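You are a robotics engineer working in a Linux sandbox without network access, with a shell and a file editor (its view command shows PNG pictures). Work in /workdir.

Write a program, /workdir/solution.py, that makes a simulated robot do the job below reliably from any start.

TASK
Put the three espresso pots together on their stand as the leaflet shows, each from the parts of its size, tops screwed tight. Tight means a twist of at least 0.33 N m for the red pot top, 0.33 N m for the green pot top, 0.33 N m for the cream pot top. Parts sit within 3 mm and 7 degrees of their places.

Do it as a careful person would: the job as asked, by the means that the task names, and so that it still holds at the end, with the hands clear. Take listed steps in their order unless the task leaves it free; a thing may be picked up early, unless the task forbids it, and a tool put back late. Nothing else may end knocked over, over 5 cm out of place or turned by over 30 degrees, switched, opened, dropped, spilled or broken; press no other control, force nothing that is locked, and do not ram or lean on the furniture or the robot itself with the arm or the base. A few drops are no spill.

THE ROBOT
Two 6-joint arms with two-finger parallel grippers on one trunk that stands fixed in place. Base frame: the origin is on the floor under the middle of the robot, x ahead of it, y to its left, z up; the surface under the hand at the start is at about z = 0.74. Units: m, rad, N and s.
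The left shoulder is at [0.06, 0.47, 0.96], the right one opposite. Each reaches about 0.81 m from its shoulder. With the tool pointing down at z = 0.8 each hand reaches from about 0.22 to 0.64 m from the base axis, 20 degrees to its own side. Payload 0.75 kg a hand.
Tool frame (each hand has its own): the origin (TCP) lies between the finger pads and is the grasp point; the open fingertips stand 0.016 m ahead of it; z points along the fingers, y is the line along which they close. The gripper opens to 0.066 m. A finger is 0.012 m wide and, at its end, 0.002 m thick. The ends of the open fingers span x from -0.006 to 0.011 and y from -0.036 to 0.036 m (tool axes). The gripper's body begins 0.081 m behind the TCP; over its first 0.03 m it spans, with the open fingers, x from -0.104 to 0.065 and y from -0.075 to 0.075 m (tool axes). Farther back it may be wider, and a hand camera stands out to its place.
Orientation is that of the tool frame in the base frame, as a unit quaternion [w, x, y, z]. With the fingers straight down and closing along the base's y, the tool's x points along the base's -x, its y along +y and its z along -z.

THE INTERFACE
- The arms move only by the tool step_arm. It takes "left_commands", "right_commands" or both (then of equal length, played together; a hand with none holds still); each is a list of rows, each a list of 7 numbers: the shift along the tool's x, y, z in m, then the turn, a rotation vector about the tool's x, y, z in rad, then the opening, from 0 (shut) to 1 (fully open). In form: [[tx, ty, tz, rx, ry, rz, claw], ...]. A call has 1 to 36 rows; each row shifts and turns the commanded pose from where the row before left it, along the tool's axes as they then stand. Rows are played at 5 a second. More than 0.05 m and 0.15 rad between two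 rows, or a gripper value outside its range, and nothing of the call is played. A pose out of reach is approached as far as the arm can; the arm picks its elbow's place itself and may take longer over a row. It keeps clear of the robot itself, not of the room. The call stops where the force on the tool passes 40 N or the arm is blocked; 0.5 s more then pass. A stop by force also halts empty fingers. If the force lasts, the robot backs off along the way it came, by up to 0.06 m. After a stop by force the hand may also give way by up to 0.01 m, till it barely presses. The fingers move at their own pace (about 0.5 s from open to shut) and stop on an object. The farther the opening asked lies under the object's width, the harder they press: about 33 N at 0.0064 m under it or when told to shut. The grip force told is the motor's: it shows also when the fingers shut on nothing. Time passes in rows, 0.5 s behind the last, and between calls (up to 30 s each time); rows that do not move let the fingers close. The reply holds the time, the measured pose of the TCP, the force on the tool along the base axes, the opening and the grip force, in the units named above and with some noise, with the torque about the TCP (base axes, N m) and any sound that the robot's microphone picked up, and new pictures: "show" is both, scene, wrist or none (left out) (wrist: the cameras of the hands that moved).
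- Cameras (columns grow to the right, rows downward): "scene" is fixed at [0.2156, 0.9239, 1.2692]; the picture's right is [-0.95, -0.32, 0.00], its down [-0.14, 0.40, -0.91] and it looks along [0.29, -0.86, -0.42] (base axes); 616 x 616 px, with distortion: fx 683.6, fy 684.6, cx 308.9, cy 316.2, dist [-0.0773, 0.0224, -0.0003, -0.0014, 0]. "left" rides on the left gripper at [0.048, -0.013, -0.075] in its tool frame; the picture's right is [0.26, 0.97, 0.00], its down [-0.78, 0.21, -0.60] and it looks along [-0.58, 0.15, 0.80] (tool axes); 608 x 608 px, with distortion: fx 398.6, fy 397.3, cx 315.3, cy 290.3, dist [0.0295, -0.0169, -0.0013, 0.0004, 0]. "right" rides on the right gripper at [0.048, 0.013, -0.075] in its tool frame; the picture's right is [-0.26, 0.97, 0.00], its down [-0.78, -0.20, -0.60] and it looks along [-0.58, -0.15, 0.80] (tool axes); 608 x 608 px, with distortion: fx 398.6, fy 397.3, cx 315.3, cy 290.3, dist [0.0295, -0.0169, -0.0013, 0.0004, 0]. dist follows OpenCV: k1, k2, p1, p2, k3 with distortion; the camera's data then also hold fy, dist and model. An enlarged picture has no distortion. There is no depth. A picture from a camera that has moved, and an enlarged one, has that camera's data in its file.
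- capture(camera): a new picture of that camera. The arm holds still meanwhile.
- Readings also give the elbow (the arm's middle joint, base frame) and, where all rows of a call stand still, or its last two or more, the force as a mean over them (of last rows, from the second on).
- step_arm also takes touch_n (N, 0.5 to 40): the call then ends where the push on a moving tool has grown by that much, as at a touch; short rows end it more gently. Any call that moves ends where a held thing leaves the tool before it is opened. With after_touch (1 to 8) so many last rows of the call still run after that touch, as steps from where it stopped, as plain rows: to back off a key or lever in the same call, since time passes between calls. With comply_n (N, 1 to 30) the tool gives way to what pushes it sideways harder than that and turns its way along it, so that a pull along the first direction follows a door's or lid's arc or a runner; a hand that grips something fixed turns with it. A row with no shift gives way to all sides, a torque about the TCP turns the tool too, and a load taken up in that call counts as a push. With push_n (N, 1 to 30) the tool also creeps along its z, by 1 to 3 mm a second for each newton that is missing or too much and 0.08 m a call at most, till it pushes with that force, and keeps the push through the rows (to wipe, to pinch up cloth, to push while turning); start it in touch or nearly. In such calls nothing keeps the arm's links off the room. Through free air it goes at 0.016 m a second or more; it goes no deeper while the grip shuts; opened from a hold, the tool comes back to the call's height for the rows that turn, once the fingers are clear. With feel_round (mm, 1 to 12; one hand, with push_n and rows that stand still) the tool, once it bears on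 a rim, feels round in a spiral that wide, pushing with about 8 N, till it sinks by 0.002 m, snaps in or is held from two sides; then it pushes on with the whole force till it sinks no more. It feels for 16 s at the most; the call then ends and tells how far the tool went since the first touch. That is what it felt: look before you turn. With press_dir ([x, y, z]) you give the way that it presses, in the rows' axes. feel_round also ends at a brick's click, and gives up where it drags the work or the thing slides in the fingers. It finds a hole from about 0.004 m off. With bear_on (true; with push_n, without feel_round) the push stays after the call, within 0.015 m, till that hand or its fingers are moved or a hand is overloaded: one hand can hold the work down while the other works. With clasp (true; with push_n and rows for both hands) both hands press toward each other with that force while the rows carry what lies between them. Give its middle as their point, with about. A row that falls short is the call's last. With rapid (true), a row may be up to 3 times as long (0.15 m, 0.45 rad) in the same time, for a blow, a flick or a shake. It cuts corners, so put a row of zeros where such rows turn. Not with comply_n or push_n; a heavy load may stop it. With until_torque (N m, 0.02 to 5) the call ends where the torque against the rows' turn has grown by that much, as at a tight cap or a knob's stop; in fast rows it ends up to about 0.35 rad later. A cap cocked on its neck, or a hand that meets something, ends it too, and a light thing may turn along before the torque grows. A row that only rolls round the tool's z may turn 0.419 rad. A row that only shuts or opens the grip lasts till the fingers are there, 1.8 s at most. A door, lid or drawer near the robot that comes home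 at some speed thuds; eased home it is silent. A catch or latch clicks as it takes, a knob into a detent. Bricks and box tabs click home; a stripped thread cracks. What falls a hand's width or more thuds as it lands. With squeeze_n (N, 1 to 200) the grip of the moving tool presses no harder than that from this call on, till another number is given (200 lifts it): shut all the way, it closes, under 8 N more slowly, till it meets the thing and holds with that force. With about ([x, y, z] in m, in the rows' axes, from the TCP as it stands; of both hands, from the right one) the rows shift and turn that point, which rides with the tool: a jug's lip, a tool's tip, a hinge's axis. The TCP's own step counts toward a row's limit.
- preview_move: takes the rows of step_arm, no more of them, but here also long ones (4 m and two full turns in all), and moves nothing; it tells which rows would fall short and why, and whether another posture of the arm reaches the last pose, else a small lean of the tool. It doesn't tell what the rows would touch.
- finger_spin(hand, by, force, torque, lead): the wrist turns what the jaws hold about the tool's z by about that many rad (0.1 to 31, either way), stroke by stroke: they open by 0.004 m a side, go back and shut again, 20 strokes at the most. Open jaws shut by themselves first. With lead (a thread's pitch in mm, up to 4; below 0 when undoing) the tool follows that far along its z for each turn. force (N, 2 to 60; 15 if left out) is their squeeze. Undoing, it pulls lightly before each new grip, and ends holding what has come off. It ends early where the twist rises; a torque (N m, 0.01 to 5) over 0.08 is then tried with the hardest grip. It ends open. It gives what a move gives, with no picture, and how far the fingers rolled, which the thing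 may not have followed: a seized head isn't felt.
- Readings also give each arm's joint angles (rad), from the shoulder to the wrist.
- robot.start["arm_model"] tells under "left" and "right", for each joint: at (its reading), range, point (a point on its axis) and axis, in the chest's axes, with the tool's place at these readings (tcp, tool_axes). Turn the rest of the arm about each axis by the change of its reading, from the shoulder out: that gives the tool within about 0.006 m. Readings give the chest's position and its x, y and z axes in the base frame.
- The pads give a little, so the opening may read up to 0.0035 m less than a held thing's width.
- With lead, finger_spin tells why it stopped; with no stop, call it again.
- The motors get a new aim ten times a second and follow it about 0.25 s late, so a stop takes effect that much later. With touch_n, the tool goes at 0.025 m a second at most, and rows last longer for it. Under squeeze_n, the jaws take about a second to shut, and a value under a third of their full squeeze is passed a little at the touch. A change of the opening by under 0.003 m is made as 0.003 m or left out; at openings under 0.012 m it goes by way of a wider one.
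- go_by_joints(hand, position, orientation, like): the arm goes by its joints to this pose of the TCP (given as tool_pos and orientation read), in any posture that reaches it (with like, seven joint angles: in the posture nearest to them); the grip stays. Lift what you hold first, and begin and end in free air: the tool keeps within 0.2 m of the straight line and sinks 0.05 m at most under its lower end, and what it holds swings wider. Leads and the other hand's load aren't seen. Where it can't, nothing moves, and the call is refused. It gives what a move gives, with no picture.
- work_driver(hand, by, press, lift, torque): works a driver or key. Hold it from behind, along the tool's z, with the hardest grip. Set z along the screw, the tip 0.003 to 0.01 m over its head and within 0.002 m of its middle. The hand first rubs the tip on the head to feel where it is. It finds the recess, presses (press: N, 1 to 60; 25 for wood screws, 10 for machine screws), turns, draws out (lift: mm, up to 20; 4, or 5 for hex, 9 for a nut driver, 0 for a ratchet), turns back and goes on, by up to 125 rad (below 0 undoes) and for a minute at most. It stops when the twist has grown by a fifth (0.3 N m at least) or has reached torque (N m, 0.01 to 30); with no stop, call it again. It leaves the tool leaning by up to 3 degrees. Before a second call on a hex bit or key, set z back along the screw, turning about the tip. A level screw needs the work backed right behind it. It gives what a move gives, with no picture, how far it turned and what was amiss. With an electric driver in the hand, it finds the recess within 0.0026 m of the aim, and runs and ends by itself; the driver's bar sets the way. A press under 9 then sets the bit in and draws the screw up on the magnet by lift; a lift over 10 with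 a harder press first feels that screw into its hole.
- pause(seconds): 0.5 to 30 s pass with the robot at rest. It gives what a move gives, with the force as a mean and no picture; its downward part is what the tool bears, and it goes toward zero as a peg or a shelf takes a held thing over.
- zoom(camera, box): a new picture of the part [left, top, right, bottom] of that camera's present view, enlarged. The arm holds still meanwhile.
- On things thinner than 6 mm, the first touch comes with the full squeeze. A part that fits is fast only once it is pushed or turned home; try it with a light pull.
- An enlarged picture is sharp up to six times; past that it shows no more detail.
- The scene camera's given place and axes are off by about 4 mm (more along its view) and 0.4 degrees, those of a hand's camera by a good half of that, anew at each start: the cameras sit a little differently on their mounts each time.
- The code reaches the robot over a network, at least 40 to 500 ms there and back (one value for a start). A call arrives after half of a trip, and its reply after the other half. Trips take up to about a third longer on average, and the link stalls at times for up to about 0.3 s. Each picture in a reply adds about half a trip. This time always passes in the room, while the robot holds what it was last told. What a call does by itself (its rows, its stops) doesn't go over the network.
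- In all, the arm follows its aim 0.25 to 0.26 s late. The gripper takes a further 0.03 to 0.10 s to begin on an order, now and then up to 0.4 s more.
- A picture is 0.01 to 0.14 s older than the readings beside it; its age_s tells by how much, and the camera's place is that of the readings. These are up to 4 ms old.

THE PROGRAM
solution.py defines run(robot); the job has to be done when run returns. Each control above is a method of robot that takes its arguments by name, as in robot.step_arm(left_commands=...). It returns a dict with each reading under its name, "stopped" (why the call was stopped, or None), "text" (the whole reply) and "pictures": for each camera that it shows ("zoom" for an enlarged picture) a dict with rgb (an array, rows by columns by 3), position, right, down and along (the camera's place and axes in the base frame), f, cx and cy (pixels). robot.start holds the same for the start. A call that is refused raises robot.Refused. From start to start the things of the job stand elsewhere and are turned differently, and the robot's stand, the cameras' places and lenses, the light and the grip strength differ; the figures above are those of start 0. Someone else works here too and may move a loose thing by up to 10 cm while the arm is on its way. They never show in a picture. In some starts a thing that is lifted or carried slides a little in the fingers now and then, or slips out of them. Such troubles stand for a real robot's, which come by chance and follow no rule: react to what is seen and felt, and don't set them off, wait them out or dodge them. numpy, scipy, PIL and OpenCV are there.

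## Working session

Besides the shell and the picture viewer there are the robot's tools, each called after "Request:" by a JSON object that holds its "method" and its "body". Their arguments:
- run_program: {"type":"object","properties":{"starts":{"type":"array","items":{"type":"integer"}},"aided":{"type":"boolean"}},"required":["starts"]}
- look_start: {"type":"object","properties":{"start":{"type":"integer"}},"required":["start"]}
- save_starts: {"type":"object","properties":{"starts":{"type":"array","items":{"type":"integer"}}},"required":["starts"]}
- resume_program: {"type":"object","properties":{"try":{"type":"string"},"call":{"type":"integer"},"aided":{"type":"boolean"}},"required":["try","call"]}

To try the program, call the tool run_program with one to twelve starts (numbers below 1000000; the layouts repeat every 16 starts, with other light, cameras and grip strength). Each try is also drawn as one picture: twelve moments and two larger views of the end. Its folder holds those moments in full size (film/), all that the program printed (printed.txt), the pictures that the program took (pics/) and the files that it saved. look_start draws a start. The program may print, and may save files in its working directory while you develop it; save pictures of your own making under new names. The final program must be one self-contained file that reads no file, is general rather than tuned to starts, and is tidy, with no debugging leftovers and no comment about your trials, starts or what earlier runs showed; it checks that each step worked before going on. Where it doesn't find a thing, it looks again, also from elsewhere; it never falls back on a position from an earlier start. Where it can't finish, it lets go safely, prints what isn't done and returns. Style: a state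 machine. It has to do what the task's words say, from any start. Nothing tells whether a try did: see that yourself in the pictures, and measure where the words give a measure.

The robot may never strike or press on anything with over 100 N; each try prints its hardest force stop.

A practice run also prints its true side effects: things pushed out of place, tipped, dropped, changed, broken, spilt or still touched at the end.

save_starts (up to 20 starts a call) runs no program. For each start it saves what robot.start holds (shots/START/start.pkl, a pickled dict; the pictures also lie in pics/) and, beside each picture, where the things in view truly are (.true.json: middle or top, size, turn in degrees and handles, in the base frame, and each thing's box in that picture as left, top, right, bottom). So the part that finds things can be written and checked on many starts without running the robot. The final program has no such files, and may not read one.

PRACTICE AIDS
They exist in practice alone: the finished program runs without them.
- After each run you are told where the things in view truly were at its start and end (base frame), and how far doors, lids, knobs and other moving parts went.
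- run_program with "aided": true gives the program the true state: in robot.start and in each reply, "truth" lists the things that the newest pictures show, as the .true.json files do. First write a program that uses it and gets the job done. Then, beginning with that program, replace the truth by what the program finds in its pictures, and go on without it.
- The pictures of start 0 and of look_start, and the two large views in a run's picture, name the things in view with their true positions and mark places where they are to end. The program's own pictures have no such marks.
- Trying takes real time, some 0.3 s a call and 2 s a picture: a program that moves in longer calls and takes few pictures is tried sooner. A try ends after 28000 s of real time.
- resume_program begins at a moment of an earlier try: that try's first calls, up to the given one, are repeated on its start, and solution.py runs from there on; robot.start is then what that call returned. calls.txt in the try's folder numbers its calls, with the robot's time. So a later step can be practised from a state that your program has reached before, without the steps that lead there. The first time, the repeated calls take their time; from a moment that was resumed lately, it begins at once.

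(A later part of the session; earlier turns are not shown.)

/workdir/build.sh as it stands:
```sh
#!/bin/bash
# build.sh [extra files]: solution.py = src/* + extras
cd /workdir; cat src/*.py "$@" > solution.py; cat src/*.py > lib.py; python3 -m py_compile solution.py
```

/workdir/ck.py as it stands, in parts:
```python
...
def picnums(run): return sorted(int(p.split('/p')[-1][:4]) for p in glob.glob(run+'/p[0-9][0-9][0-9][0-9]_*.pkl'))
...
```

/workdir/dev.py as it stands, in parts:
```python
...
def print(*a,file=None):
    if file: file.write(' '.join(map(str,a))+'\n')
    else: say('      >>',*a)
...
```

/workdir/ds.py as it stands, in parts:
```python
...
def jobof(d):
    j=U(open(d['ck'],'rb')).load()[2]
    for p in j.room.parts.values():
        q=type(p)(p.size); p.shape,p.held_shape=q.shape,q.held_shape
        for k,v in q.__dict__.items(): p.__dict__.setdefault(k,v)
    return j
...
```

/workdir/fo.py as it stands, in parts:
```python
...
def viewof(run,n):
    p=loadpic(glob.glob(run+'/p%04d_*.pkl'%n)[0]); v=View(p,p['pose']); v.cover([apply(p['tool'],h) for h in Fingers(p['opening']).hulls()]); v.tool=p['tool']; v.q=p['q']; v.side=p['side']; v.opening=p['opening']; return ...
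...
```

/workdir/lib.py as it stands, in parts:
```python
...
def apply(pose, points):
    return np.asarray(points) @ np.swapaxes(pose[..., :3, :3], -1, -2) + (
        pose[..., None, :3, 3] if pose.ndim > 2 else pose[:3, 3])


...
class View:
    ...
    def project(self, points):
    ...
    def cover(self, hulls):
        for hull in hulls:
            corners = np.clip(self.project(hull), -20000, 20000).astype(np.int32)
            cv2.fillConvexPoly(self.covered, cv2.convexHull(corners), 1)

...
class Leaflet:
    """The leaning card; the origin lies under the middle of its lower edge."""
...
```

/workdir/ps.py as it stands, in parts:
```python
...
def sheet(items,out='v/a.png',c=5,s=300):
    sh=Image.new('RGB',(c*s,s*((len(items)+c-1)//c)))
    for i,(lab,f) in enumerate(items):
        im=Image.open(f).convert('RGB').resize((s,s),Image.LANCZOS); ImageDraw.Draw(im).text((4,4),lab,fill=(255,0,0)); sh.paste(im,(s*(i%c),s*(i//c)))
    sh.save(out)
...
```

```bash
cd /workdir; sed -n 286,395p src/70_job.py; cat ds.py; cat hd2.py; cat fo.py
```

```text
        part.lost_at, part.pose = apply(part.pose, part.middle), None
        at_home = length((part.lost_at - place[:3, 3])[:2]) < 35 * MM and self.looks < 3
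        offsets = np.array([(-0.06, 0), (0.03, 0.07), (0.03, -0.07)]) @ turn(Z, part.setbacks)[:2, :2]
        views = [] if at_home and not self.looks else self.overlook(part.lost_at[:2] + offsets, 0.33)
        if views:
            self.search(views, part.lost_at[:2] - 0.2, part.lost_at[:2] + 0.2)
        if part.pose is None and at_home:
            part.pose, self.station = place, None
            return "verify"
        return "unhook" if part.pose is not None and part.hooked(part.pose, place) and self.nudges < 4 else "choose"

    # ------------------------------------------------------------ moving a part

    def choose(self):
        """Takes the leaflet's next step, for the pots not given up: a missing part first, else the least troubled one."""
        lost = {part.size for part in self.steps if part.setbacks > self.PATIENCE and not part.done()}
        due = [part for part in self.steps if part.size not in lost and not part.done()]
        if not due:
            return "finish"
        self.part = min((part for part in due if type(part) is type(due[0])),
                        key=lambda part: (part.pose is not None, part.setbacks // 3))
        self.looks, self.nudges, self.station, self.sighted = 0, 0, None, None
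        suspect = self.room.suspect(self.part.size)
        if suspect and not self.room.on_pot(self.part):
            self.part, suspect.suspect, suspect.placed = suspect, False, False
            return "verify"
        if self.part.pose is None:
            self.part.setbacks += self.PATIENCE // 2
            return "survey"
        if self.part.placed:
            return "enter"
        self.way = self.room.route(self.hands, self.part)
        if self.way.cost == np.inf:
            self.note(f"No hand can take the {self.part.name} where it is seen.")
            return "inspect" if self.part.setbacks % 3 else "locate"
        return "approach"

    def inspect(self):
        """Measures a part that seems out of reach from close above."""
        part, hand = self.part, self.hands[int(self.part.pose[Y, 3] < 0)]
        pose = self.overhead(hand, part, 0.3 * (part.setbacks % 3 - 1))
        if pose is not None:
            hand.open_to(FULL_OPENING)
            self.travel(hand, pose)
            if self.examine(part, self.look_at(part)):
                part.pose = part.levelled(part.pose)
                if not (part.TOPPLED and lying(part.pose)) or self.room.route(self.hands, part).cost < np.inf:
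                    return "choose"
                return "overturn" if headlong(part.pose) else "fetch" if isinstance(part, Basket) else "choose"
        return "locate"

    def overturn(self):
        """Tips a part that stands on its head onto its side, where it can be gripped."""
        part = self.part
        hand, (opening, poses, fallen) = self.easiest({hand: self.room.heave(hand, part) for hand in self.hands})
        hand.open_to(opening)
        self.travel(hand, shift(z=35 * MM) @ poses[0])
        self.reach(poses[0], Fingers.TIP, 15 * MM)
        hand.glide(*poses[1:], speed=0.12, rest=3)
        hand.withdraw([0, 0, 25 * MM])
        part.failures.append(poses[0])
        part.pose = fallen
        return "locate"

    def fetch(self):
        """Brings a toppled basket that is too far out for a proper grip nearer, by a pinch of its wall or its stem."""
        part, room, back = self.part, self.room, shift(z=-25 * MM)
        for measured in (False, True):
            ways = [room.fetching(hand, part, slant) for hand in self.hands for slant in (0, 0.35, -0.35)]
            way = min(ways, key=lambda way: way.cost)
            if way.cost == np.inf:
                raise Trouble(f"no hand can fetch the {part.name}")
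            hand, pose = way.hand, part.pose @ way.grasp
            hand.open_to(part.PINCH * MM)
            self.travel(hand, shift(z=20 * MM) @ pose @ back if measured else room.vantage(hand, pose @ back, part, part))
            if not measured:
                self.examine(part, self.look_at(part))
        self.reach(pose, Fingers.TIP, 25 * MM, -pose[:3, Z])
        self.shut(15)
        if hand.opening < 1.5 * MM:
            raise Trouble(f"the fingers did not close on the {part.name}")
        hand.load, hand.load_pose = part, inverse(hand.pose()) @ part.pose
        hand.withdraw([0, 0, 40 * MM], speed=0.3)
        pose = way.place @ inverse(hand.load_pose)
        self.travel(hand, shift(z=30 * MM) @ pose)
        hand.glide(shift(z=3 * MM) @ pose, speed=0.2, rest=1)
        part.pose, hand.load = way.place, None
        hand.grip(part.PINCH * MM)
        hand.glide(hand.pose() @ back, shift(z=25 * MM) @ hand.pose() @ back, speed=0.3)
        return "choose"

    def unsighted(self):
        """Whether the part will hide its place once it is held, and the hand has not measured that place yet."""
        return isinstance(self.part, Top) and self.way.final and self.sighted is not self.way.hand

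    def sight(self):
        """Measures the part's place with the empty hand, turned as it will bring the part."""
        part, hand, room, seat = self.part, self.way.hand, self.room, self.room.seat_of(self.part)
        hand.open_to(FULL_OPENING)
        self.travel(hand, room.vantage(hand, self.way.place @ self.way.grasp, part, seat, room.pot(part.size)[1:]))
        self.measure_seat()
        self.sighted = hand
        return "approach"

    def close_vantage(self):
        """A tool pose over the grasp from which the camera sees the part."""
        part, hand, pose = self.part, self.way.hand, self.part.pose @ self.way.grasp
        hand.open_to(part.width + 14 * MM)
        return self.room.vantage(hand, shift(*part.over() * way_out(pose)) @ pose, part, part)

"""datasets: verify / sight / held cases"""
from pl import *
NAME.update(Lid='pot lid',Top='pot top')
def tname(p):
    k=type(p).__name__
    return '%s %s'%((('red','green','cream') if k in('Lid','Top') else SIZES)[p.size],NAME[k])
def build():
    D=[]
    for run in sorted(glob.glob('runs/043*')+glob.glob('runs/048_start5[17]')+glob.glob('runs/049*')+sum((glob.glob('runs/%s*'%a) for a in sys.argv[1:]),[])):
        if not os.path.exists(run+'/fits.pkl'): continue
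        L=truths(run); cks=sorted(glob.glob(run+'/ck*.pkl'),key=os.path.getmtime); P=picnums(run); F=fits(run)
        for c,nx in zip(cks,cks[1:]):
            st=c.split('_')[-1][:-4]
            if st not in('verify','sight','carry','lower','approach','align'): continue
            n0=int(os.path.basename(c)[2:6]); n1=int(os.path.basename(nx)[2:6])
            ns=[k for k in P if n0<k<=n1]
            if not ns: continue
            n,_,j=U(open(c,'rb')).load(); p=j.part
            T=L[ns[0]][0]
            D.append(dict(run=run,ck=c,state=st,ns=ns,kind=type(p).__name__,size=p.size,T={k:v for k,v in T.items() if SIZES[p.size] in k or ('red','green','cream')[p.size] in k or 'stand' in k},
                          fits=[f[:6] for f in F if f[0] in ns]))
    pickle.dump(D,open('ds.pkl','wb'))
def jobof(d):
    j=U(open(d['ck'],'rb')).load()[2]
    for p in j.room.parts.values():
        q=type(p)(p.size); p.shape,p.held_shape=q.shape,q.held_shape
        for k,v in q.__dict__.items(): p.__dict__.setdefault(k,v)
    return j
def cases(state,*kinds): return [d for d in pickle.load(open('ds.pkl','rb')) if d['state']==state and (not kinds or d['kind'] in kinds)]
def tag(d): return '%s_%s/%d'%(d['run'][7],d['run'].split('start')[1],d['ns'][0])
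def trel(d,j):
    """true offset of the part from its place, and true tilt"""
    p=j.part; T=d['T']; a=T.get(tname(p))
    if p.RESTS_ON is None:
        b=T.get('pot stand'); ref=apply(shift(*b[0][:2],TABLE)@turn(Z,b[3]*DEG),Stand.SEATS[p.size])+[0,0,p.shape.height/2]
    else:
        seat=j.room.seat_of(p); b=T.get(tname(seat))
        if b is None or a is None: return None,None
        ref=b[0]+[0,0,seat.shape.height/2+p.level+p.shape.height/2]
    return (None,None) if a is None else ((a[0]-ref)*1e3,a[1])
if __name__=='__main__': build()
from lib import *
import json,time,glob
from ps import pics
from PIL import Image
P=pics('runs/058_start113')
def view(n):
    f=P[n]; p=json.load(open(f[:-4]+'.json')); p['rgb']=np.array(Image.open(f).convert('RGB'))
    return View(p,camera_pose(p))
ims=[]
for n,px in ((200,(270,350)),(124,(222,235)),(122,(175,348)),(204,(260,122))):
    v=view(n); b=Boiler(1); b.lost_at=np.zeros(3)
    ray=v.pose[:3,:3]@np.r_[(np.array(px)-v.centre)/v.focal,1]; mid=v.eye+ray*(0.785-v.eye[2])/ray[2]
    t=time.time(); fit=toppled_fit(b,mid,v,[])
    print(n,fit.pose[:3,3].round(4),'tilt',round(tilt_of(fit.pose)/DEG,1),fit.count,round(fit.support,2),'like',b.likeness(b.colours(fit.pose,v)),'low',b.lowest(fit.pose),round(time.time()-t,1))
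    im=v.rgb.copy()
    for u in v.project(apply(fit.pose,fit.outlines[0].local)): cv2.circle(im,(int(u[0]*16),int(u[1]*16)),18,(0,90,255),-1,cv2.LINE_AA,4)
    ims.append(im)
Image.fromarray(np.vstack([np.hstack(ims[:2]),np.hstack(ims[2:])])).save('v/a.png')
"""fo.py RUN n n n ... : pictures with the logged fits drawn in"""
from dv import *
def fits(run):
    out=[]
    with open(run+'/fits.pkl','rb') as f:
        while True:
            try: out.append(pickle.load(f))
            except EOFError: return out
def viewof(run,n):
    p=loadpic(glob.glob(run+'/p%04d_*.pkl'%n)[0]); v=View(p,p['pose']); v.cover([apply(p['tool'],h) for h in Fingers(p['opening']).hulls()]); v.tool=p['tool']; v.q=p['q']; v.side=p['side']; v.opening=p['opening']; return v
def runof(a): return glob.glob('runs/%s*'%a)[0] if not os.path.isdir('runs/'+a) else 'runs/'+a
def overlay(run,n,F):
    v=viewof(run,n); im=v.rgb.copy()
    for (m,kind,nm,before,pose,sup,loc) in F:
        if m==n and len(loc[0]):
            for u in v.project(apply(pose,loc[0])): cv2.circle(im,(int(u[0]*16),int(u[1]*16)),22,(255,0,255) if kind=='seat_fit' else (0,90,255),-1,cv2.LINE_AA,4)
    return im
if __name__=='__main__':
    ims=[];lab=[]
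    for a in sys.argv[1:]:
        if '_' in a: run=runof(a); F=fits(run); continue
        a=str(min(int(p.split('/p')[-1][:4]) for p in glob.glob(run+'/p[0-9][0-9][0-9][0-9]_*.pkl') if int(p.split('/p')[-1][:4])>=int(a)))
        ims.append(overlay(run,int(a),F)); lab.append(run[5:]+' '+a)
    n=len(ims); c=2 if n<=2 else 3 if n<=6 else 4 if n<=12 else 5
    sheet(ims,c,min(608,1500//c),labels=lab)
```

```bash
cd /workdir; cat src/30_vision.py | sed -n 1,110p; cat dev.py
```

```text
# ---------------------------------------------------------------- pictures and edge fitting

FINE = np.array([2.5, 1.5, 1, 0.6, 0.5]) * MM


class View:
    """A picture with its camera's pose, and the part of it that the fingers cover."""

    def __init__(self, picture, pose):
        self.rgb, self.pose = picture["rgb"], pose
        self.focal = np.array([picture["f"], picture.get("fy", picture["f"])])
        self.centre = np.array([picture["cx"], picture["cy"]])
        self.distortion = np.array(picture.get("dist", np.zeros(5)), float)
        self.size = np.array(self.rgb.shape[1::-1])
        self.image, self.blurs = cv2.GaussianBlur(self.rgb.astype(np.uint16) * 256, (0, 0), 0.8), {}
        self.covered, self.balance = np.zeros(self.rgb.shape[:2], np.uint8), np.ones(3)

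    @property
    def eye(self):
        return self.pose[:3, 3]

    def project(self, points):
        local = (np.asarray(points) - self.eye) @ self.pose[:3, :3]
        depth = np.maximum(local[..., 2], 5 * MM)
        x, y = local[..., 0] / depth, local[..., 1] / depth
        k1, k2, p1, p2, k3 = self.distortion
        r2 = np.minimum(x * x + y * y, 2.0)
        gain = 1 + r2 * (k1 + r2 * (k2 + r2 * k3))
        return np.stack([x * gain + 2 * p1 * x * y + p2 * (r2 + 2 * x * x),
                         y * gain + p1 * (r2 + 2 * y * y) + 2 * p2 * x * y], -1) * self.focal + self.centre

    def scale(self, point):
        """Pixels per metre at a point."""
        return self.focal[0] / max((point - self.eye) @ self.pose[:3, 2], 0.02)

    def blurred(self, width):
        level = max(0, round(np.log2(width)))
        if level not in self.blurs:
            self.blurs[level] = cv2.GaussianBlur(self.rgb, (0, 0), 0.6 * 2 ** level)
        return self.blurs[level]

    def cover(self, hulls):
        for hull in hulls:
            corners = np.clip(self.project(hull), -20000, 20000).astype(np.int32)
            cv2.fillConvexPoly(self.covered, cv2.convexHull(corners), 1)

    def shows(self, pixels):
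        inside = np.all((pixels > 3) & (pixels < self.size - 4), axis=-1)
        index = np.clip(pixels, 0, self.size - 1).astype(int)
        return inside & (self.covered[index[..., 1], index[..., 0]] == 0)

    def sample(self, pixels, image=None):
        grid = np.asarray(pixels, np.float32)
        grid = grid if grid.ndim == 3 else grid[None]
        image, depth = (self.image, 256) if image is None else (image, 1)
        values = cv2.remap(image, grid[..., 0], grid[..., 1], cv2.INTER_LINEAR, borderMode=cv2.BORDER_REPLICATE) / np.float32(depth)
        return values if np.ndim(pixels) == 3 else values[0]

    def find_edges(self, pixels, normals, signed, reach):
        """Offset along each normal to the likeliest edge within reach, and its strength."""
        steps = np.arange(-reach - 1.5, reach + 1.51, 0.5)
        line = pixels[:, None] + normals[:, None] * steps[:, None]
        side = normals[:, None, ::-1] * [1.5, -1.5]
        profile = sum(self.sample(line + k * side) for k in (-1, 0, 1)) / 3
        change = profile[:, 2:] - profile[:, :-2]
        slope = np.where(signed[:, None], change.mean(2), length(change) / np.sqrt(3))
        middle, steps = slope[:, 1:-1], steps[2:-2]
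        peak = (middle >= slope[:, :-2]) & (middle > slope[:, 2:]) & (middle > 1.0)
        merit = np.where(peak, np.abs(middle) ** 0.7 * np.exp(-0.5 * (1.3 * steps / reach) ** 2), 0)
        row, best = np.arange(len(pixels)), merit.argmax(1)
        a, b, c = (slope[row, best + k] for k in range(3))
        return steps[best] + 0.25 * (a - c) / np.minimum(a - 2 * b + c, -1e-6), np.where(merit.max(1) > 0, b, 0)


def hidden(points, eye, hiders):
    found = np.zeros(len(points), bool)
    for hider in hiders:
        back = inverse(hider.pose)
        found |= hider.shape.hides(apply(back, points), apply(back, eye), 1 * MM)
    return found


class Outline:
    """The edges of a shape that one view should show, as points with normals in the picture.

    A shape lists an edge point as nine numbers: its place, its tangent, and the direction
    of the brighter side (zero if that may be either).
    """

    def __init__(self, shape, pose, view, hiders=()):
        edges = shape.edges(apply(inverse(pose), view.eye))
        points = apply(pose, edges[:, :3])
        keep = view.shows(view.project(points))
        keep[keep] = ~hidden(points[keep], view.eye, hiders)
        self.view, self.local = view, edges[keep, :3]
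        self.pixels = view.project(points[keep])
        along, bright = (view.project(apply(pose, self.local + 1e-4 * edges[keep, k:k + 3])) - self.pixels
                         for k in (3, 6))
        self.normals = unit(along)[:, ::-1] * [1, -1]
        self.normals[(bright * self.normals).sum(1) < 0] *= -1
        self.signed = edges[keep, 6:].any(1)
        self.offsets, self.strengths = np.zeros((2, len(self.local)))

    def search(self, reach):
        if len(self.local):
            self.offsets, self.strengths = self.view.find_edges(self.pixels, self.normals, self.signed, reach)
        return self



import json as _json, pickle as _pickle, time as _time, traceback as _tb
np.set_printoptions(precision=4, suppress=True, linewidth=200)
SZ={'small':0,'medium':1,'large':2,'red':0,'green':1,'cream':2}
class Rec:
    """dev wrapper: logs calls and saves pictures under the call number"""
    def __init__(s, robot, n=0):
        s.robot=robot; s.n=n; s.start=robot.start; s.Refused=robot.Refused; s.log=open('log.jsonl','w'); s.truth={}
        s.note(robot.start)
    def note(s,r):
        for t in r.get('truth',[]) or []:
            w=t['name'].split()
            s.truth[(w[-1],SZ.get(w[0]))]=dict(t,n=s.n)
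    def __getattr__(s,name):
        def call(**kw):
            s.n+=1
            r=getattr(s.robot,name)(**kw); s.note(r)
            d={k:v for k,v in r.items() if k not in('pictures','text','chest axes','chest position')}
            d.update(n=s.n,call=name,kw={k:(len(v) if 'commands' in k else v) for k,v in kw.items()})
            extra=[l for l in r.get('text','').split('\n') if l and not l.startswith(('left','right','chest','time'))]
            if name not in('capture','zoom') and extra: d['text']=extra
            s.log.write(_json.dumps(d,default=str)+'\n'); s.log.flush()
            return r
        return call
def dump(name,obj): _pickle.dump(obj,open(name+'.pkl','wb'))
def savepic(robot,pic,name,**extra):
    d=dict(pic,**extra); d['rgb']=cv2.imencode('.png',pic['rgb'][...,::-1],[cv2.IMWRITE_PNG_COMPRESSION,1])[1].tobytes()
    dump('p%04d_%s'%(robot.n,name),d)
def mm(v): return np.round(np.asarray(v)*1e3,1).tolist()
def say(*a):
    with open('dev.txt','a') as f: print(*a,file=f)
def print(*a,file=None):
    if file: file.write(' '.join(map(str,a))+'\n')
    else: say('      >>',*a)
_send=Arm.send
def _logged(self,aims,**o):
    q0=self.q.copy()
    try: return _send(self,aims,**o)
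    finally:
        with open('lag.jsonl','a') as f: f.write(_json.dumps([self.robot.n,self.side,len(aims),q0.tolist(),self.q.tolist(),self.aim.tolist(),0,self.rising.tolist(),self.opening])+'\n')
Arm.send=_logged
_view_of=Hand.view_of
def _saved(self,p):
    v=_view_of(self,p); v.n=self.robot.n
    if p is not self.lens: savepic(self.robot,p,self.side,side=self.side,q=self.q,opening=self.opening,pose=v.pose,tool=self.pose())
    return v
Hand.view_of=_saved
class _P(_pickle.Pickler):
    def persistent_id(s,o):
        if isinstance(o,Rec): return 'robot'
        if isinstance(o,type) and globals().get(o.__name__) is o: return 'cls:'+o.__name__ if o.__module__==Job.__module__ or o in(Transfer,Strokes) else None
        if isinstance(o,np.ndarray) and o.shape==(608,608,3): return 'blank'
def checkpoint(robot,state,name=''):
    _P(open('ck%04d%s.pkl'%(robot.n,name),'wb')).dump((robot.n,robot.truth,state))
def restore(robot,path):
    class U(_pickle.Unpickler):
        def persistent_load(s,i): return robot if i=='robot' else np.zeros((608,608,3),np.uint8) if i=='blank' else globals()[i[4:]]
    robot.n,robot.truth,state=U(open('/workdir/runs/'+path,'rb')).load(); return state
def scenezoom(robot,at,r,name='scene'):
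    p=robot.scene; v=View(p,camera_pose(p)); half=int(np.clip(r*v.scale(np.array(at)),51,300)); c,w=np.clip(v.project(np.array(at)),half,v.size-half).astype(int).tolist()
    Z_=robot.zoom(camera='scene',box=[c-half,w-half,c+half,w+half])['pictures']['zoom']
    cv2.imwrite('z%04d_%s.png'%(robot.n,name),Z_['rgb'][...,::-1])
_inch=Arm.inch
def _inch2(self,step,point,scale):
    a=apply(self.pose(),point); q=self.aim.copy(); _inch(self,step,point,scale)
    with open('inch.txt','a') as f: print(self.robot.n,'want',mm(step[:3]),'got',mm(apply(self.pose(),point)-a),'dq',mm(self.aim-q),self.reply[self.side+'_force'],file=f)
Arm.inch=_inch2
_settle=Arm.settle
def _settle2(self,pose,point=(0,0,0),**k):
    n=self.robot.n; ok=_settle(self,pose,point,**k)
    if k.get('tries')==12: say('      settled',n,self.robot.n,ok,mm(-self.miss(pose,point)[:3]))
    elif not ok and k.get('tries')!=2: say('      unsettled',n,self.robot.n,mm(self.miss(pose,point)))
    return ok
Arm.settle=_settle2
_sink=Arm.sink
def _sink2(self,pose,point,**k):
    n=self.robot.n; left=_sink(self,pose,point,**k); say('      sink',n,self.robot.n,mm(-self.miss(pose,point)[:3]),'q',np.round(self.q,2)); return left
Arm.sink=_sink2
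def _fitlog(name):
    f0=globals()[name]
    def f(part,view,*a):
        before=part.pose.copy(); fit=f0(part,view,*a); nm=getattr(part,'name','ring')
        if nm=='ring' and not isinstance(part.shape,Ring): return fit
        say('     ',name,getattr(view,'n',0),nm,'n%d sup %.2f'%(fit.count,fit.support),mm(between(before,fit.pose)[:3]),'tilt %.1f'%(tilt_of(fit.pose)/DEG))
        with open('fits.pkl','ab') as o: _pickle.dump((getattr(view,'n',0),name,nm,before,fit.pose,fit.support,[(x.local) for x in fit.outlines]),o)
        return fit
    globals()[name]=f
for _n in('flat_fit','examined','held_fit','seat_fit','placed_fit'): _fitlog(_n)
def _true_offset(robot,job,part):
    T=robot.truth; k=(type(part).__name__.lower(),part.size)
    if k not in T: return ''
    t=T[k]; seat=job.room.seat_of(part)
    if part.RESTS_ON:
        u=T.get((part.RESTS_ON.__name__.lower(),part.size))
        if u is None: return ''
        ref=np.array(u['centre'])+[0,0,seat.shape.height/2+part.level]
    else:
        u=T['stand',None]; ref=apply(shift(*u['centre'][:2],TABLE)@turn(Z,u['yaw']*DEG),Stand.SEATS[part.size])
    return 'TRUE %s tilt %s yaw %s (%d)'%(mm(np.array(t['centre'])-[0,0,part.shape.height/2]-ref),t.get('tilt'),t.get('yaw'),t['n']-robot.n)
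def pick(robot,names):
    if isinstance(names,str): return names
    def gap(nm):
        run,ck=nm.split('/'); n=int(ck[2:6]); d=[l for l in map(_json.loads,open('/workdir/runs/%s/log.jsonl'%run)) if l['n']<=n and 'left_tool_pos' in l][-1]
        return sum(length(np.subtract(d[k],robot.start[k])) for k in('left_tool_pos','right_tool_pos'))
    nm=min(names,key=gap); say('resume',nm,gap(nm)); return nm
RESUME=None; STOP_AT=None; HOOK=None; FZ=[]
_follow=Arm.follow
def _follow2(self,*a,**k):
    _follow(self,*a,**k)
    if k.get('push'): Job.fz='%d/%d/%d'%(k['push'],self.reply[self.side+'_force'][2],self.force)
Arm.follow=_follow2; Job.fz=0
def run(robot):
    robot=Rec(robot); robot.scene=robot.start['pictures'].get('scene')
    job=restore(robot,pick(robot,RESUME)) if RESUME else Job(robot)
    if HOOK and HOOK(job): return
    last=None
    while job.state:
        state,t0=job.state,_time.process_time()
        if state!='stroke' or last!='stroke': checkpoint(robot,job,'_'+state)
        if STOP_AT and STOP_AT(job): break
        if state in('approach','enter'):
            w=job.way; say(robot.n,'==',state,job.part.name,*(('%s cost %.2f final %s pitch %.2f'%(w.hand.side,w.cost,w.final,np.arccos(-w.grasp[2,2])),'at',mm(job.part.pose[:3,3])) if state=='approach' else ()))
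        elif state not in('choose','stroke'): say(robot.n,' ',state)
        try: job.step()
        except Exception: _tb.print_exc(); say(_tb.format_exc()); break
        last=state; dt=_time.process_time()-t0
        if dt>8: say('      cpu %.0f s'%dt)
        if job.state in('recover','locate'): say('      !!',job.state,job.hand.reply.get('stopped'),'open',mm(job.hand.opening))
        if state=='take' and job.hand.load: say('      open',mm(job.hand.opening),'of',mm(job.part.width))
        if state=='enter': say('      way',job.way.hand.side,np.round([job.way.cost,job.way.lean,job.way.half],2),'span',mm(job.span),'of',mm(job.part.span),'q',np.round(job.hand.q,2))
        if state=='stroke': t=robot.truth.get(('boiler',job.part.size),{}); FZ.append('%s:%.0f:%s,%s'%(job.fz,job.part.drift*1e3,int(t.get('yaw',0)),t.get('tilt')))
        if state=='stroke' and job.state!='stroke': say('      fz',*FZ); FZ.clear()
        if state=='stroke' and job.state!='stroke': say('      twists',job.part.twists,'turned %.1f'%job.part.turned)
        if state in('verify','leave') and job.part.pose is not None: say('      offset',mm((job.part.pose-job.room.place_of(job.part))[:3,3]),job.state,job.part.placed,job.part.tight,_true_offset(robot,job,job.part))
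        if state=='survey': say('      missing',[p.name for p in job.room.parts.values() if p.pose is None],'bare',len(job.room.bare))
    checkpoint(robot,job,'_end')
```

```bash
cd /workdir; ./build.sh >/dev/null; cat > hs1.py <<'E'
from ds import *
from fo import viewof
import time
run='runs/060_start113'
j=jobof(dict(ck=run+'/ck0118_survey.pkl')); room=j.room; b=room.parts[Boiler,1]
print(b.pose,b.lost_at,room.leaflet[:3,3],Leaflet.CORNERS)
true=np.array([0.641,0.228,0.77])
ns=[n for n in picnums(run) if 118<n<=160]
views=[viewof(run,n) for n in ns]
ims=[];lab=[]
for n,v in zip(ns,views):
    v.cover([apply(room.leaflet, Leaflet.CORNERS)])
    u=v.project(true)
    if np.all((u>20)&(u<590)):
        im=v.rgb.copy(); im[v.covered>0]=im[v.covered>0]//2+np.array([100,0,0],np.uint8)
        x,y=np.clip(u.astype(int),110,498); ims.append(im[y-110:y+110,x-110:x+110]); lab.append(str(n))
sheet(ims,4,360,labels=lab)
E
python3 hs1.py
```

```text
None [0.5  0.25 0.9 ] [0.679 0.159 0.742] [[ 0.15   0.211  0.264]
 [ 0.     0.211  0.004]
 [ 0.    -0.211  0.004]
 [ 0.15  -0.211  0.264]]
```

View /workdir/v/a.png

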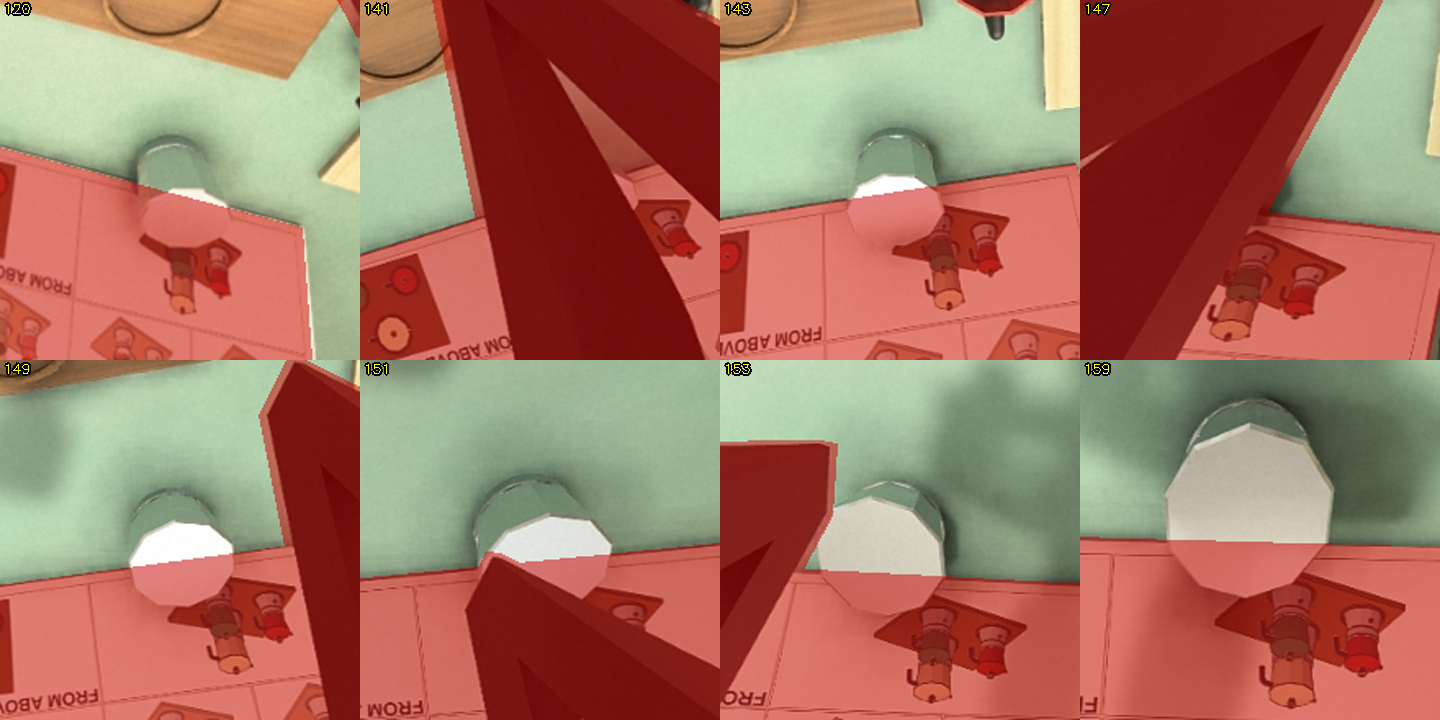

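```bash
cd /workdir; cat runs/058_start113/printed.txt | head -30; cat src/42_parts.py | sed -n 1,260p
```

```text
The small boiler is in its place.
In state carry: the left arm was stopped: stopped in row 11 (left hand): the held thing left the tool; the commanded pose is now the measured one
The large boiler is in its place.
No hand can take the medium boiler where it is seen.
The medium boiler is not seen in its place.
The medium boiler is not seen in its place.
The medium boiler is not seen in its place.
The small basket is in its place.
The large basket is in its place.
In state take: the fingers did not close on the small gasket as they should
The small gasket is in its place.
The large gasket is in its place.
The small disc is in its place.
The large disc is in its place.
The small top is in its place.
The small top has gone down by 5.5 mm, and a twist of 0.47 N m was felt.
The large top is in its place.
The large top has gone down by 5.1 mm, and a twist of 0.75 N m was felt.
The small lid is in its place.
The large lid is in its place.
Not done: the medium boiler is not in its place.
Not done: the medium basket is not in its place.
Not done: the medium gasket is not in its place.
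Not done: the medium disc is not in its place.
Not done: the medium top is not in its place.
Not done: the medium lid is not in its place.


# ---------------------------------------------------------------- the parts

SIZES = ("small", "medium", "large")
SPINS = np.arange(20) * np.pi / 10

# Colours, as the ranges of log(red / green) and log(blue / green).
METAL = (-0.04, 0.09), (-0.13, 0.05)
RED = (0.6, 5.0), (-0.8, 0.5)
GREEN = (-1.5, -0.25), (-0.6, -0.15)
CREAM = (-0.01, 0.24), (-0.43, -0.03)
BROWN = (0.22, 0.45), (-0.7, -0.38)


class Part(Body):
    """A thing on the table. The class attributes give lengths in mm and tilts in degrees."""

    LIFTS = 0, 4, 8, 12                 # heights over the table at which it may stand
    TOPPLED = ()                        # tilts at which it may lie
    COLOURS, PATCH = (METAL,) * 3, (0.4, 0.7)  # its colours by size, taken at these shares of its first rim
    LEAST, CLEAR = 0.4, 0.65            # the support from which a fit counts as a find, and as beyond doubt
    PITCHES = np.arange(-16, 22) / 20   # leans of the fingers at which it may be taken, in rad
    AWKWARD = 1.0                       # the cost of such a lean
    SQUEEZE, HOLD = 10, 0               # the grip in N, and a firmer one once the fingers are on it
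    SLACK = 3.5                         # how much wider than planned the grip may come out
    PLAY = 0.002, 0.0005, 0.002, 0.01, 0.15, 0.05  # the spread of its pose in the fingers, in m and rad
    TIPS = -7, 0, 7                     # tilts toward one finger that it may have there
    TIPPY = False                       # whether it may fall over when it is set down
    RESTS_ON, SPINS = None, SPINS       # what takes it, and its turns there
    ENTRY = 8                           # the height over its place at which it is still free
    SAG = 30                            # how far it may sink under that height while it is lined up
    AIMS = 0, 0, 0                      # how much nearer to the camera it is aimed at each try to lower it there
    INSERT = False                      # whether it goes where the fingers cannot follow, and is let go over that
    OFF_CENTRE = 4.5                    # how far from its place it may seem to be
    HOOKS = ()                          # tilts at which it may be wedged in the mouth of what takes it

    level = 0.0                         # the height of its place over the top of what takes it
    nose = 0.0                          # the height of the part of it that has to find the way in
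    bite = 0.0                          # how far behind the fingertips it is gripped
    tight = True

    def __init__(self, size):
        self.size, self.name = size, f"{SIZES[size]} {type(self).__name__.lower()}"
        super().__init__(self.form(4 * size, 8 * size), None)
        self.held_shape, self.middle = self.shape, np.array([0, 0, self.shape.height * 0.7])
        self.placed, self.suspect, self.lost_at = False, False, None
        self.setbacks, self.failures = 0, []

    def patch(self, pose, eye):
        """Points of it that show its own colour to an eye. On its side, what does not face upward may mirror the table."""
        if lying(pose):
            heights = np.linspace(0.15, 0.8, 16) * self.shape.height
            facing = unit((unit(eye - pose[:3, 3]) + [0, 0, 1]) @ pose[:3, :2])
            return np.c_[np.outer([*self.shape.walls(heights)][1], facing), heights]
        radius, height = np.array(self.shape.rims[0][:2]) * MM
        return np.vstack([ring_edge(radius * share, height, count=16)[:, :3] for share in self.PATCH])

    def colours(self, pose, view):
        pixels = view.project(apply(pose, self.patch(pose, view.eye)))
        return list(np.minimum(view.sample(pixels)[view.shows(pixels)] * view.balance, 255 * view.balance.min()))

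    def likeness(self, colours):
        """How well some pixels agree with its colour, from 0 to 1."""
        if not colours:
            return 0.0
        red, green, blue = np.median(colours, 0) + 1
        hue, (low, high) = np.log([red / green, blue / green]), np.transpose(self.COLOURS[self.size])
        return np.exp(-0.5 * (length(hue - np.clip(hue, low, high)) / 0.08) ** 2)

    def grain(self, pose, height, view, hiders):
        """The steps in brightness between neighbouring points that the view shows of a level face in its first rim."""
        face = apply(pose, np.vstack([ring_edge(self.shape.rims[0][0] * MM * share, height, count=48)[:, :3]
                                      for share in np.linspace(0.1, 0.85, 14)]))
        pixels = view.project(face)
        clear = (view.shows(pixels) & ~hidden(face, view.eye, hiders)).reshape(14, 48)
        brightness = np.log(view.sample(pixels).mean(1) + 10).reshape(14, 48)
        return np.abs(np.diff(brightness, axis=0))[clear[1:] & clear[:-1]]

    def oriented(self, pose, views):
        """The pose turned to agree with the views; most parts look the same all round."""
        return pose

    def unease(self, poses, distance, angle):
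        """How much each tool pose is like those at which something has gone wrong with it."""
        return sum(np.exp(-(length((poses - failure)[:, :3, 3]) / distance) ** 2
                          - ((poses - failure)[:, :3, :3] ** 2).sum((1, 2)) / 2 / angle ** 2)
                   for failure in self.failures) + np.zeros(len(poses))

    def points(self):
        return np.vstack([ring_edge(radius, height, count=8)[:, :3] for height, _, radius in self.shape.slices])

    def levelled(self, pose):
        """The pose made upright about its first rim, if it nearly is."""
        rim = shift(z=self.shape.rims[0][1] * MM)
        return shift(*(pose @ rim)[:3, 3]) @ turn(Z, yaw_of(pose)) @ inverse(rim) if tilt_of(pose) < 4 * DEG else pose

    def sits(self, place, lenient):
        """Whether it is in its place, as nearly as the cameras can tell."""
        miss, spin = (self.pose - place)[:3, 3] / MM, wrapped(yaw_of(self.pose) - yaw_of(place), np.pi / 5)
        tilt, twisted = tilt_of(self.pose) / DEG, len(self.SPINS) < len(SPINS) and abs(spin) > 6 * DEG
        down = miss[Z] < 3.2 and tilt < 4.5 if lenient else miss[Z] < 2 and tilt < 2.7
        upright = miss[Z] < 3.8 and tilt < min(1.4 + 0.5 * self.setbacks, 2.7)
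        level = down and miss[Z] > -3.5 if self.INSERT else down or upright
        return length(miss[:2]) < self.OFF_CENTRE + 0.5 * lenient and level and not twisted

    def nearly_sits(self, place):
        """Whether a nudge from the side may bring it home."""
        miss = (self.pose - place)[:3, 3] / MM
        return self.INSERT and length(miss[:2]) < 13 and miss[Z] < 8 and tilt_of(self.pose) < 7 * DEG

    def hooked(self, pose, place):
        """Whether a pose has it wedged askew in the mouth of what takes it."""
        miss, tilt = (self.rim(pose) - self.rim(place)) / MM, tilt_of(pose) / DEG
        return any(abs(tilt - hook) < 8 for hook in self.HOOKS) and length(miss[:2]) < 12 and 2 < miss[Z] < 18

    def over(self):
        """The height over a grasp at which the fingertips are clear of it."""
        return self.shape.radius + 10 * MM if lying(self.pose) else self.depth + self.bite + 7 * MM

    def hover(self):
        """The height over its place at which it is clear of what takes it."""
        return max(self.ENTRY * MM, -self.level) + 6 * MM

    def lowest(self, pose):
        """The height of its lowest point at a pose."""
        return pose[2, 3] + (self.shape.slices[:, 0] * pose[2, 2] - self.shape.slices[:, 2] * np.sin(tilt_of(pose))).min()

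    def distance(self, points):
        """How far points are from the cylinder round it."""
        local = apply(inverse(self.pose), points)
        return np.maximum(np.hypot(local[..., X], local[..., Y]) - self.shape.radius,
                          np.abs(local[..., Z] - self.shape.height / 2) - self.shape.height / 2)

    def restings(self):
        """Its poses when it has toppled onto the origin. Once it has been lost, it may also stand on its head."""
        tilts = self.TOPPLED + (180,) * bool(self.TOPPLED and self.lost_at is not None)
        poses = [turn(Y, tilt * DEG) @ turn(Z, np.pi / 10) for tilt in tilts]
        return [shift(*-apply(pose, self.middle)[:2], -self.lowest(pose)) @ pose for pose in poses]

    def slants(self):
        """Its poses at all the slants that it may have after a fall, with its middle at the origin."""
        tilts = (0, 14, 28, 45) + (66, 86, 106, 130, 155, 180) * bool(self.TOPPLED)
        return [turn(Z, heading) @ turn(Y, tilt) @ turn(Z, -heading) @ shift(*-self.middle) for tilt in np.array(tilts) * DEG
                for heading in np.linspace(0, 2 * np.pi, int(18 * np.sin(tilt)) + 1, endpoint=False)]

    def rim(self, pose):
        return apply(pose, [0, 0, self.shape.rims[0][1] * MM])

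    def done(self):
        return self.placed and self.tight

    def overlies(self, pose, other):
        """Whether it would lie on top of the other part at this pose, and not so evenly as to be mistaken for it."""
        offset = self.rim(pose) - other.rim(other.pose)
        return offset[Z] > -3 * MM and length(offset) > 5 * MM

    def clashes(self, pose, other):
        """Whether it would be in the other part's place at this pose."""
        apart = length((apply(pose, self.middle) - apply(other.pose, other.middle))[:2])
        return apart < 0.7 * (self.shape.radius + other.shape.radius) and not self.nests(other)

    def nests(self, other):
        return {type(self), type(other)} == {Cup, Basket}

    def grasps(self, pitch):
        """Sets of like tool poses in the part's frame. The pads touch it at a depth under its top, a bite behind their tips."""
        pad = Fingers.TIP + [2 * MM * np.sin(2 * pitch), 0, -self.bite]
        return [turn(Z, SPINS) @ shift(z=self.shape.height - self.depth) @ tool_down(0, pitch) @ shift(*-pad)]


class Boiler(Part):
    TOPPLED, SQUEEZE, ENTRY, SLACK, CLEAR, AIMS = (101,), 20, 9, 5.5, 0.55, (0.7, 2.2, -1, 1)

    def form(self, wider, taller):
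        neck, base, top = 22.5 + wider, 32 + wider, 50 + taller
        bore, collar = neck - 4.5, neck + 2.5
        self.width, self.depth, self.bite = (2 * neck + 0.3) * MM, 2.5 * MM, 5.5 * MM
        return Lathe([(0, 0, base), (2.5, 0, base), (top - 14.1, bore, neck + 1.6), (top - 14, bore, collar),
                      (top - 10.5, bore, collar), (top - 10, bore, collar - 0.6), (top - 9.9, bore, neck),
                      (top - 0.6, bore, neck), (top, bore, neck - 0.65)],
                     [(bore, top, 1, 0), (neck, top - 0.6, 0, 0), (collar, top - 10.5, 0, 0), (base, 2.5, 0, 0)],
                     faceted=(-1, top - 14.05), ribs=[(base + 0.05, 2.5, neck + 1.65, top - 14.1)], sole=base - 1.5)

    def patch(self, pose, eye):
        return ring_edge(self.shape.radius / 2, 0, count=16)[:, :3] if headlong(pose) else super().patch(pose, eye)


class Basket(Part):
    LIFTS, TOPPLED, LEAST, SQUEEZE = (0, 8, 11), (64, 76), 0.4, 10
    ENTRY, INSERT, RESTS_ON, PITCHES, AWKWARD = 19, True, Boiler, np.r_[np.arange(-18, 19) / 10, 0.85, 0.95], 0.7
    HOOKS, HOLD, TIPPY, TIPS = (16, 21), 20, True, range(-21, 22, 7)
    PINCH = 23                          # the opening before a pinch of its wall or its stem

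    def form(self, wider, taller):
        flange, cup, top = 21.75 + wider, 17.25 + wider, 46 + taller
        bore, floor, neck = cup - 1.3, top - 20.1, top - 32
        self.width, self.depth, self.bite = 2 * flange * MM, 4 * MM, 7 * MM
        self.level, self.nose = (4 - top) * MM, floor * MM
        return Lathe([(0, 0, 4.5), (neck, 0, 4.5), (floor, 0, cup), (floor + 0.1, bore, cup), (top - 4.1, bore, cup - 0.1),
                      (top - 4, bore, flange), (top - 3.1, bore, flange), (top - 3, bore, cup - 0.1), (top, bore, cup - 0.1)],
                     [(cup - 1.55, top, 1, 0), (flange - 0.2, top - 3.1, 0, 0), (cup, floor, 0, 0), (4.5, 0, 0, 0)],
                     [(4.5, 0, 4.5, neck, 0), (4.5, neck, cup, floor, 0), (cup, floor, cup, top - 5, 0)])

    def pinches(self, slant):
        """Tool poses in its frame for a makeshift grip of its wall or its stem, askew by a slant."""
        top, wall = self.shape.height, self.width / 2 - 3 * MM
        sets = [shift(0, side * wall, top - self.depth) @ tool_down(0, np.arange(-9, 10) / 10) @ shift(z=self.bite)
                for side in (1, -1)]
        sets += [shift(z=top - 39 * MM) @ tool_down(0, side * np.arange(15, 25) / 10) @ shift(z=3 * MM) for side in (1, -1)]
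        return np.vstack(turn(Z, np.arange(40) * np.pi / 20)[:, None] @ np.vstack(sets) @ turn(X, slant) @ shift(*-Fingers.TIP))

    def genuine(self, pose, view, hiders):
        """An empty boiler has much the same rims, but no sieve within them."""
        grain = self.grain(pose, self.nose + 1.5 * MM, view, [*hiders, Body(self.shape, pose)])
        return len(grain) < 40 or np.percentile(grain, 70) > 0.095


class Gasket(Part):
    LIFTS, LEAST, PATCH, SLACK, OFF_CENTRE, TIPS = (0, 8, 15), 0.45, (0.91,), 1.5, 3, range(-30, 31, 10)
    ENTRY, SAG, INSERT, RESTS_ON, level = 5.5, 2.6, True, Basket, -3 * MM
    PLAY = 0.003, 0.001, 0.003, 0.1, 0.1, 0.1

    def __init__(self, size):
        """In the fingers it may be brighter or darker than what is behind it."""
        super().__init__(size)
        outer, inner = (rim[0] for rim in self.shape.rims)
        self.held_shape = Lathe([(0.7, inner, outer), (3.2, inner, outer)],
                                [(radius, z, 0, 0) for z in (3.2, 0.75) for radius in (outer, inner)])

    def form(self, wider, taller):
        outer = 22.5 + wider
        self.width, self.depth = 4.5 * MM, 2.7 * MM
        return Lathe([(0, outer - 4.5, outer), (3.5, outer - 4.5, outer)], [(outer, 3.3, -1, 0), (outer - 4.5, 3.3, 1, 0)])

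    def grasps(self, pitch):
        """It is taken by its wall, so that it stays round."""
        wall = self.shape.radius - self.width / 2
        tool = shift(6.5 * MM * np.sin(pitch), 0, (1.5 + 1.9 * abs(np.sin(pitch))) * MM) @ tool_down(0, pitch)
        return [turn(Z, SPINS) @ tool @ shift(y=side * wall) @ shift(*-Fingers.TIP) for side in (1, -1)]


class Disc(Part):
    LIFTS, LEAST, SQUEEZE, OFF_CENTRE = (0, 8, 15), 0.55, 8, 3
    ENTRY, INSERT, RESTS_ON, level = 3.7, True, Basket, -2.4 * MM

    def form(self, wider, taller):
        outer = 22.5 + wider
        self.width, self.depth, self.bite = 2 * outer * MM, 0.5 * MM, 2.7 * MM
        return Lathe([(0, 0, outer - 7.5), (2.9, 0, outer - 7.5), (3, 0, outer), (4, 0, outer)], [(outer - 0.45, 4, 0, 0)])

    def genuine(self, pose, view, hiders):
        """A bare gasket has much the same outline, but no plain face within it."""
        grain = self.grain(pose, self.shape.height, view, hiders)
        return len(grain) > 0 and np.percentile(grain, 85) < 0.07


class Top(Part):
    """Its frame is turned so that the handle is at the middle of the last side."""
```

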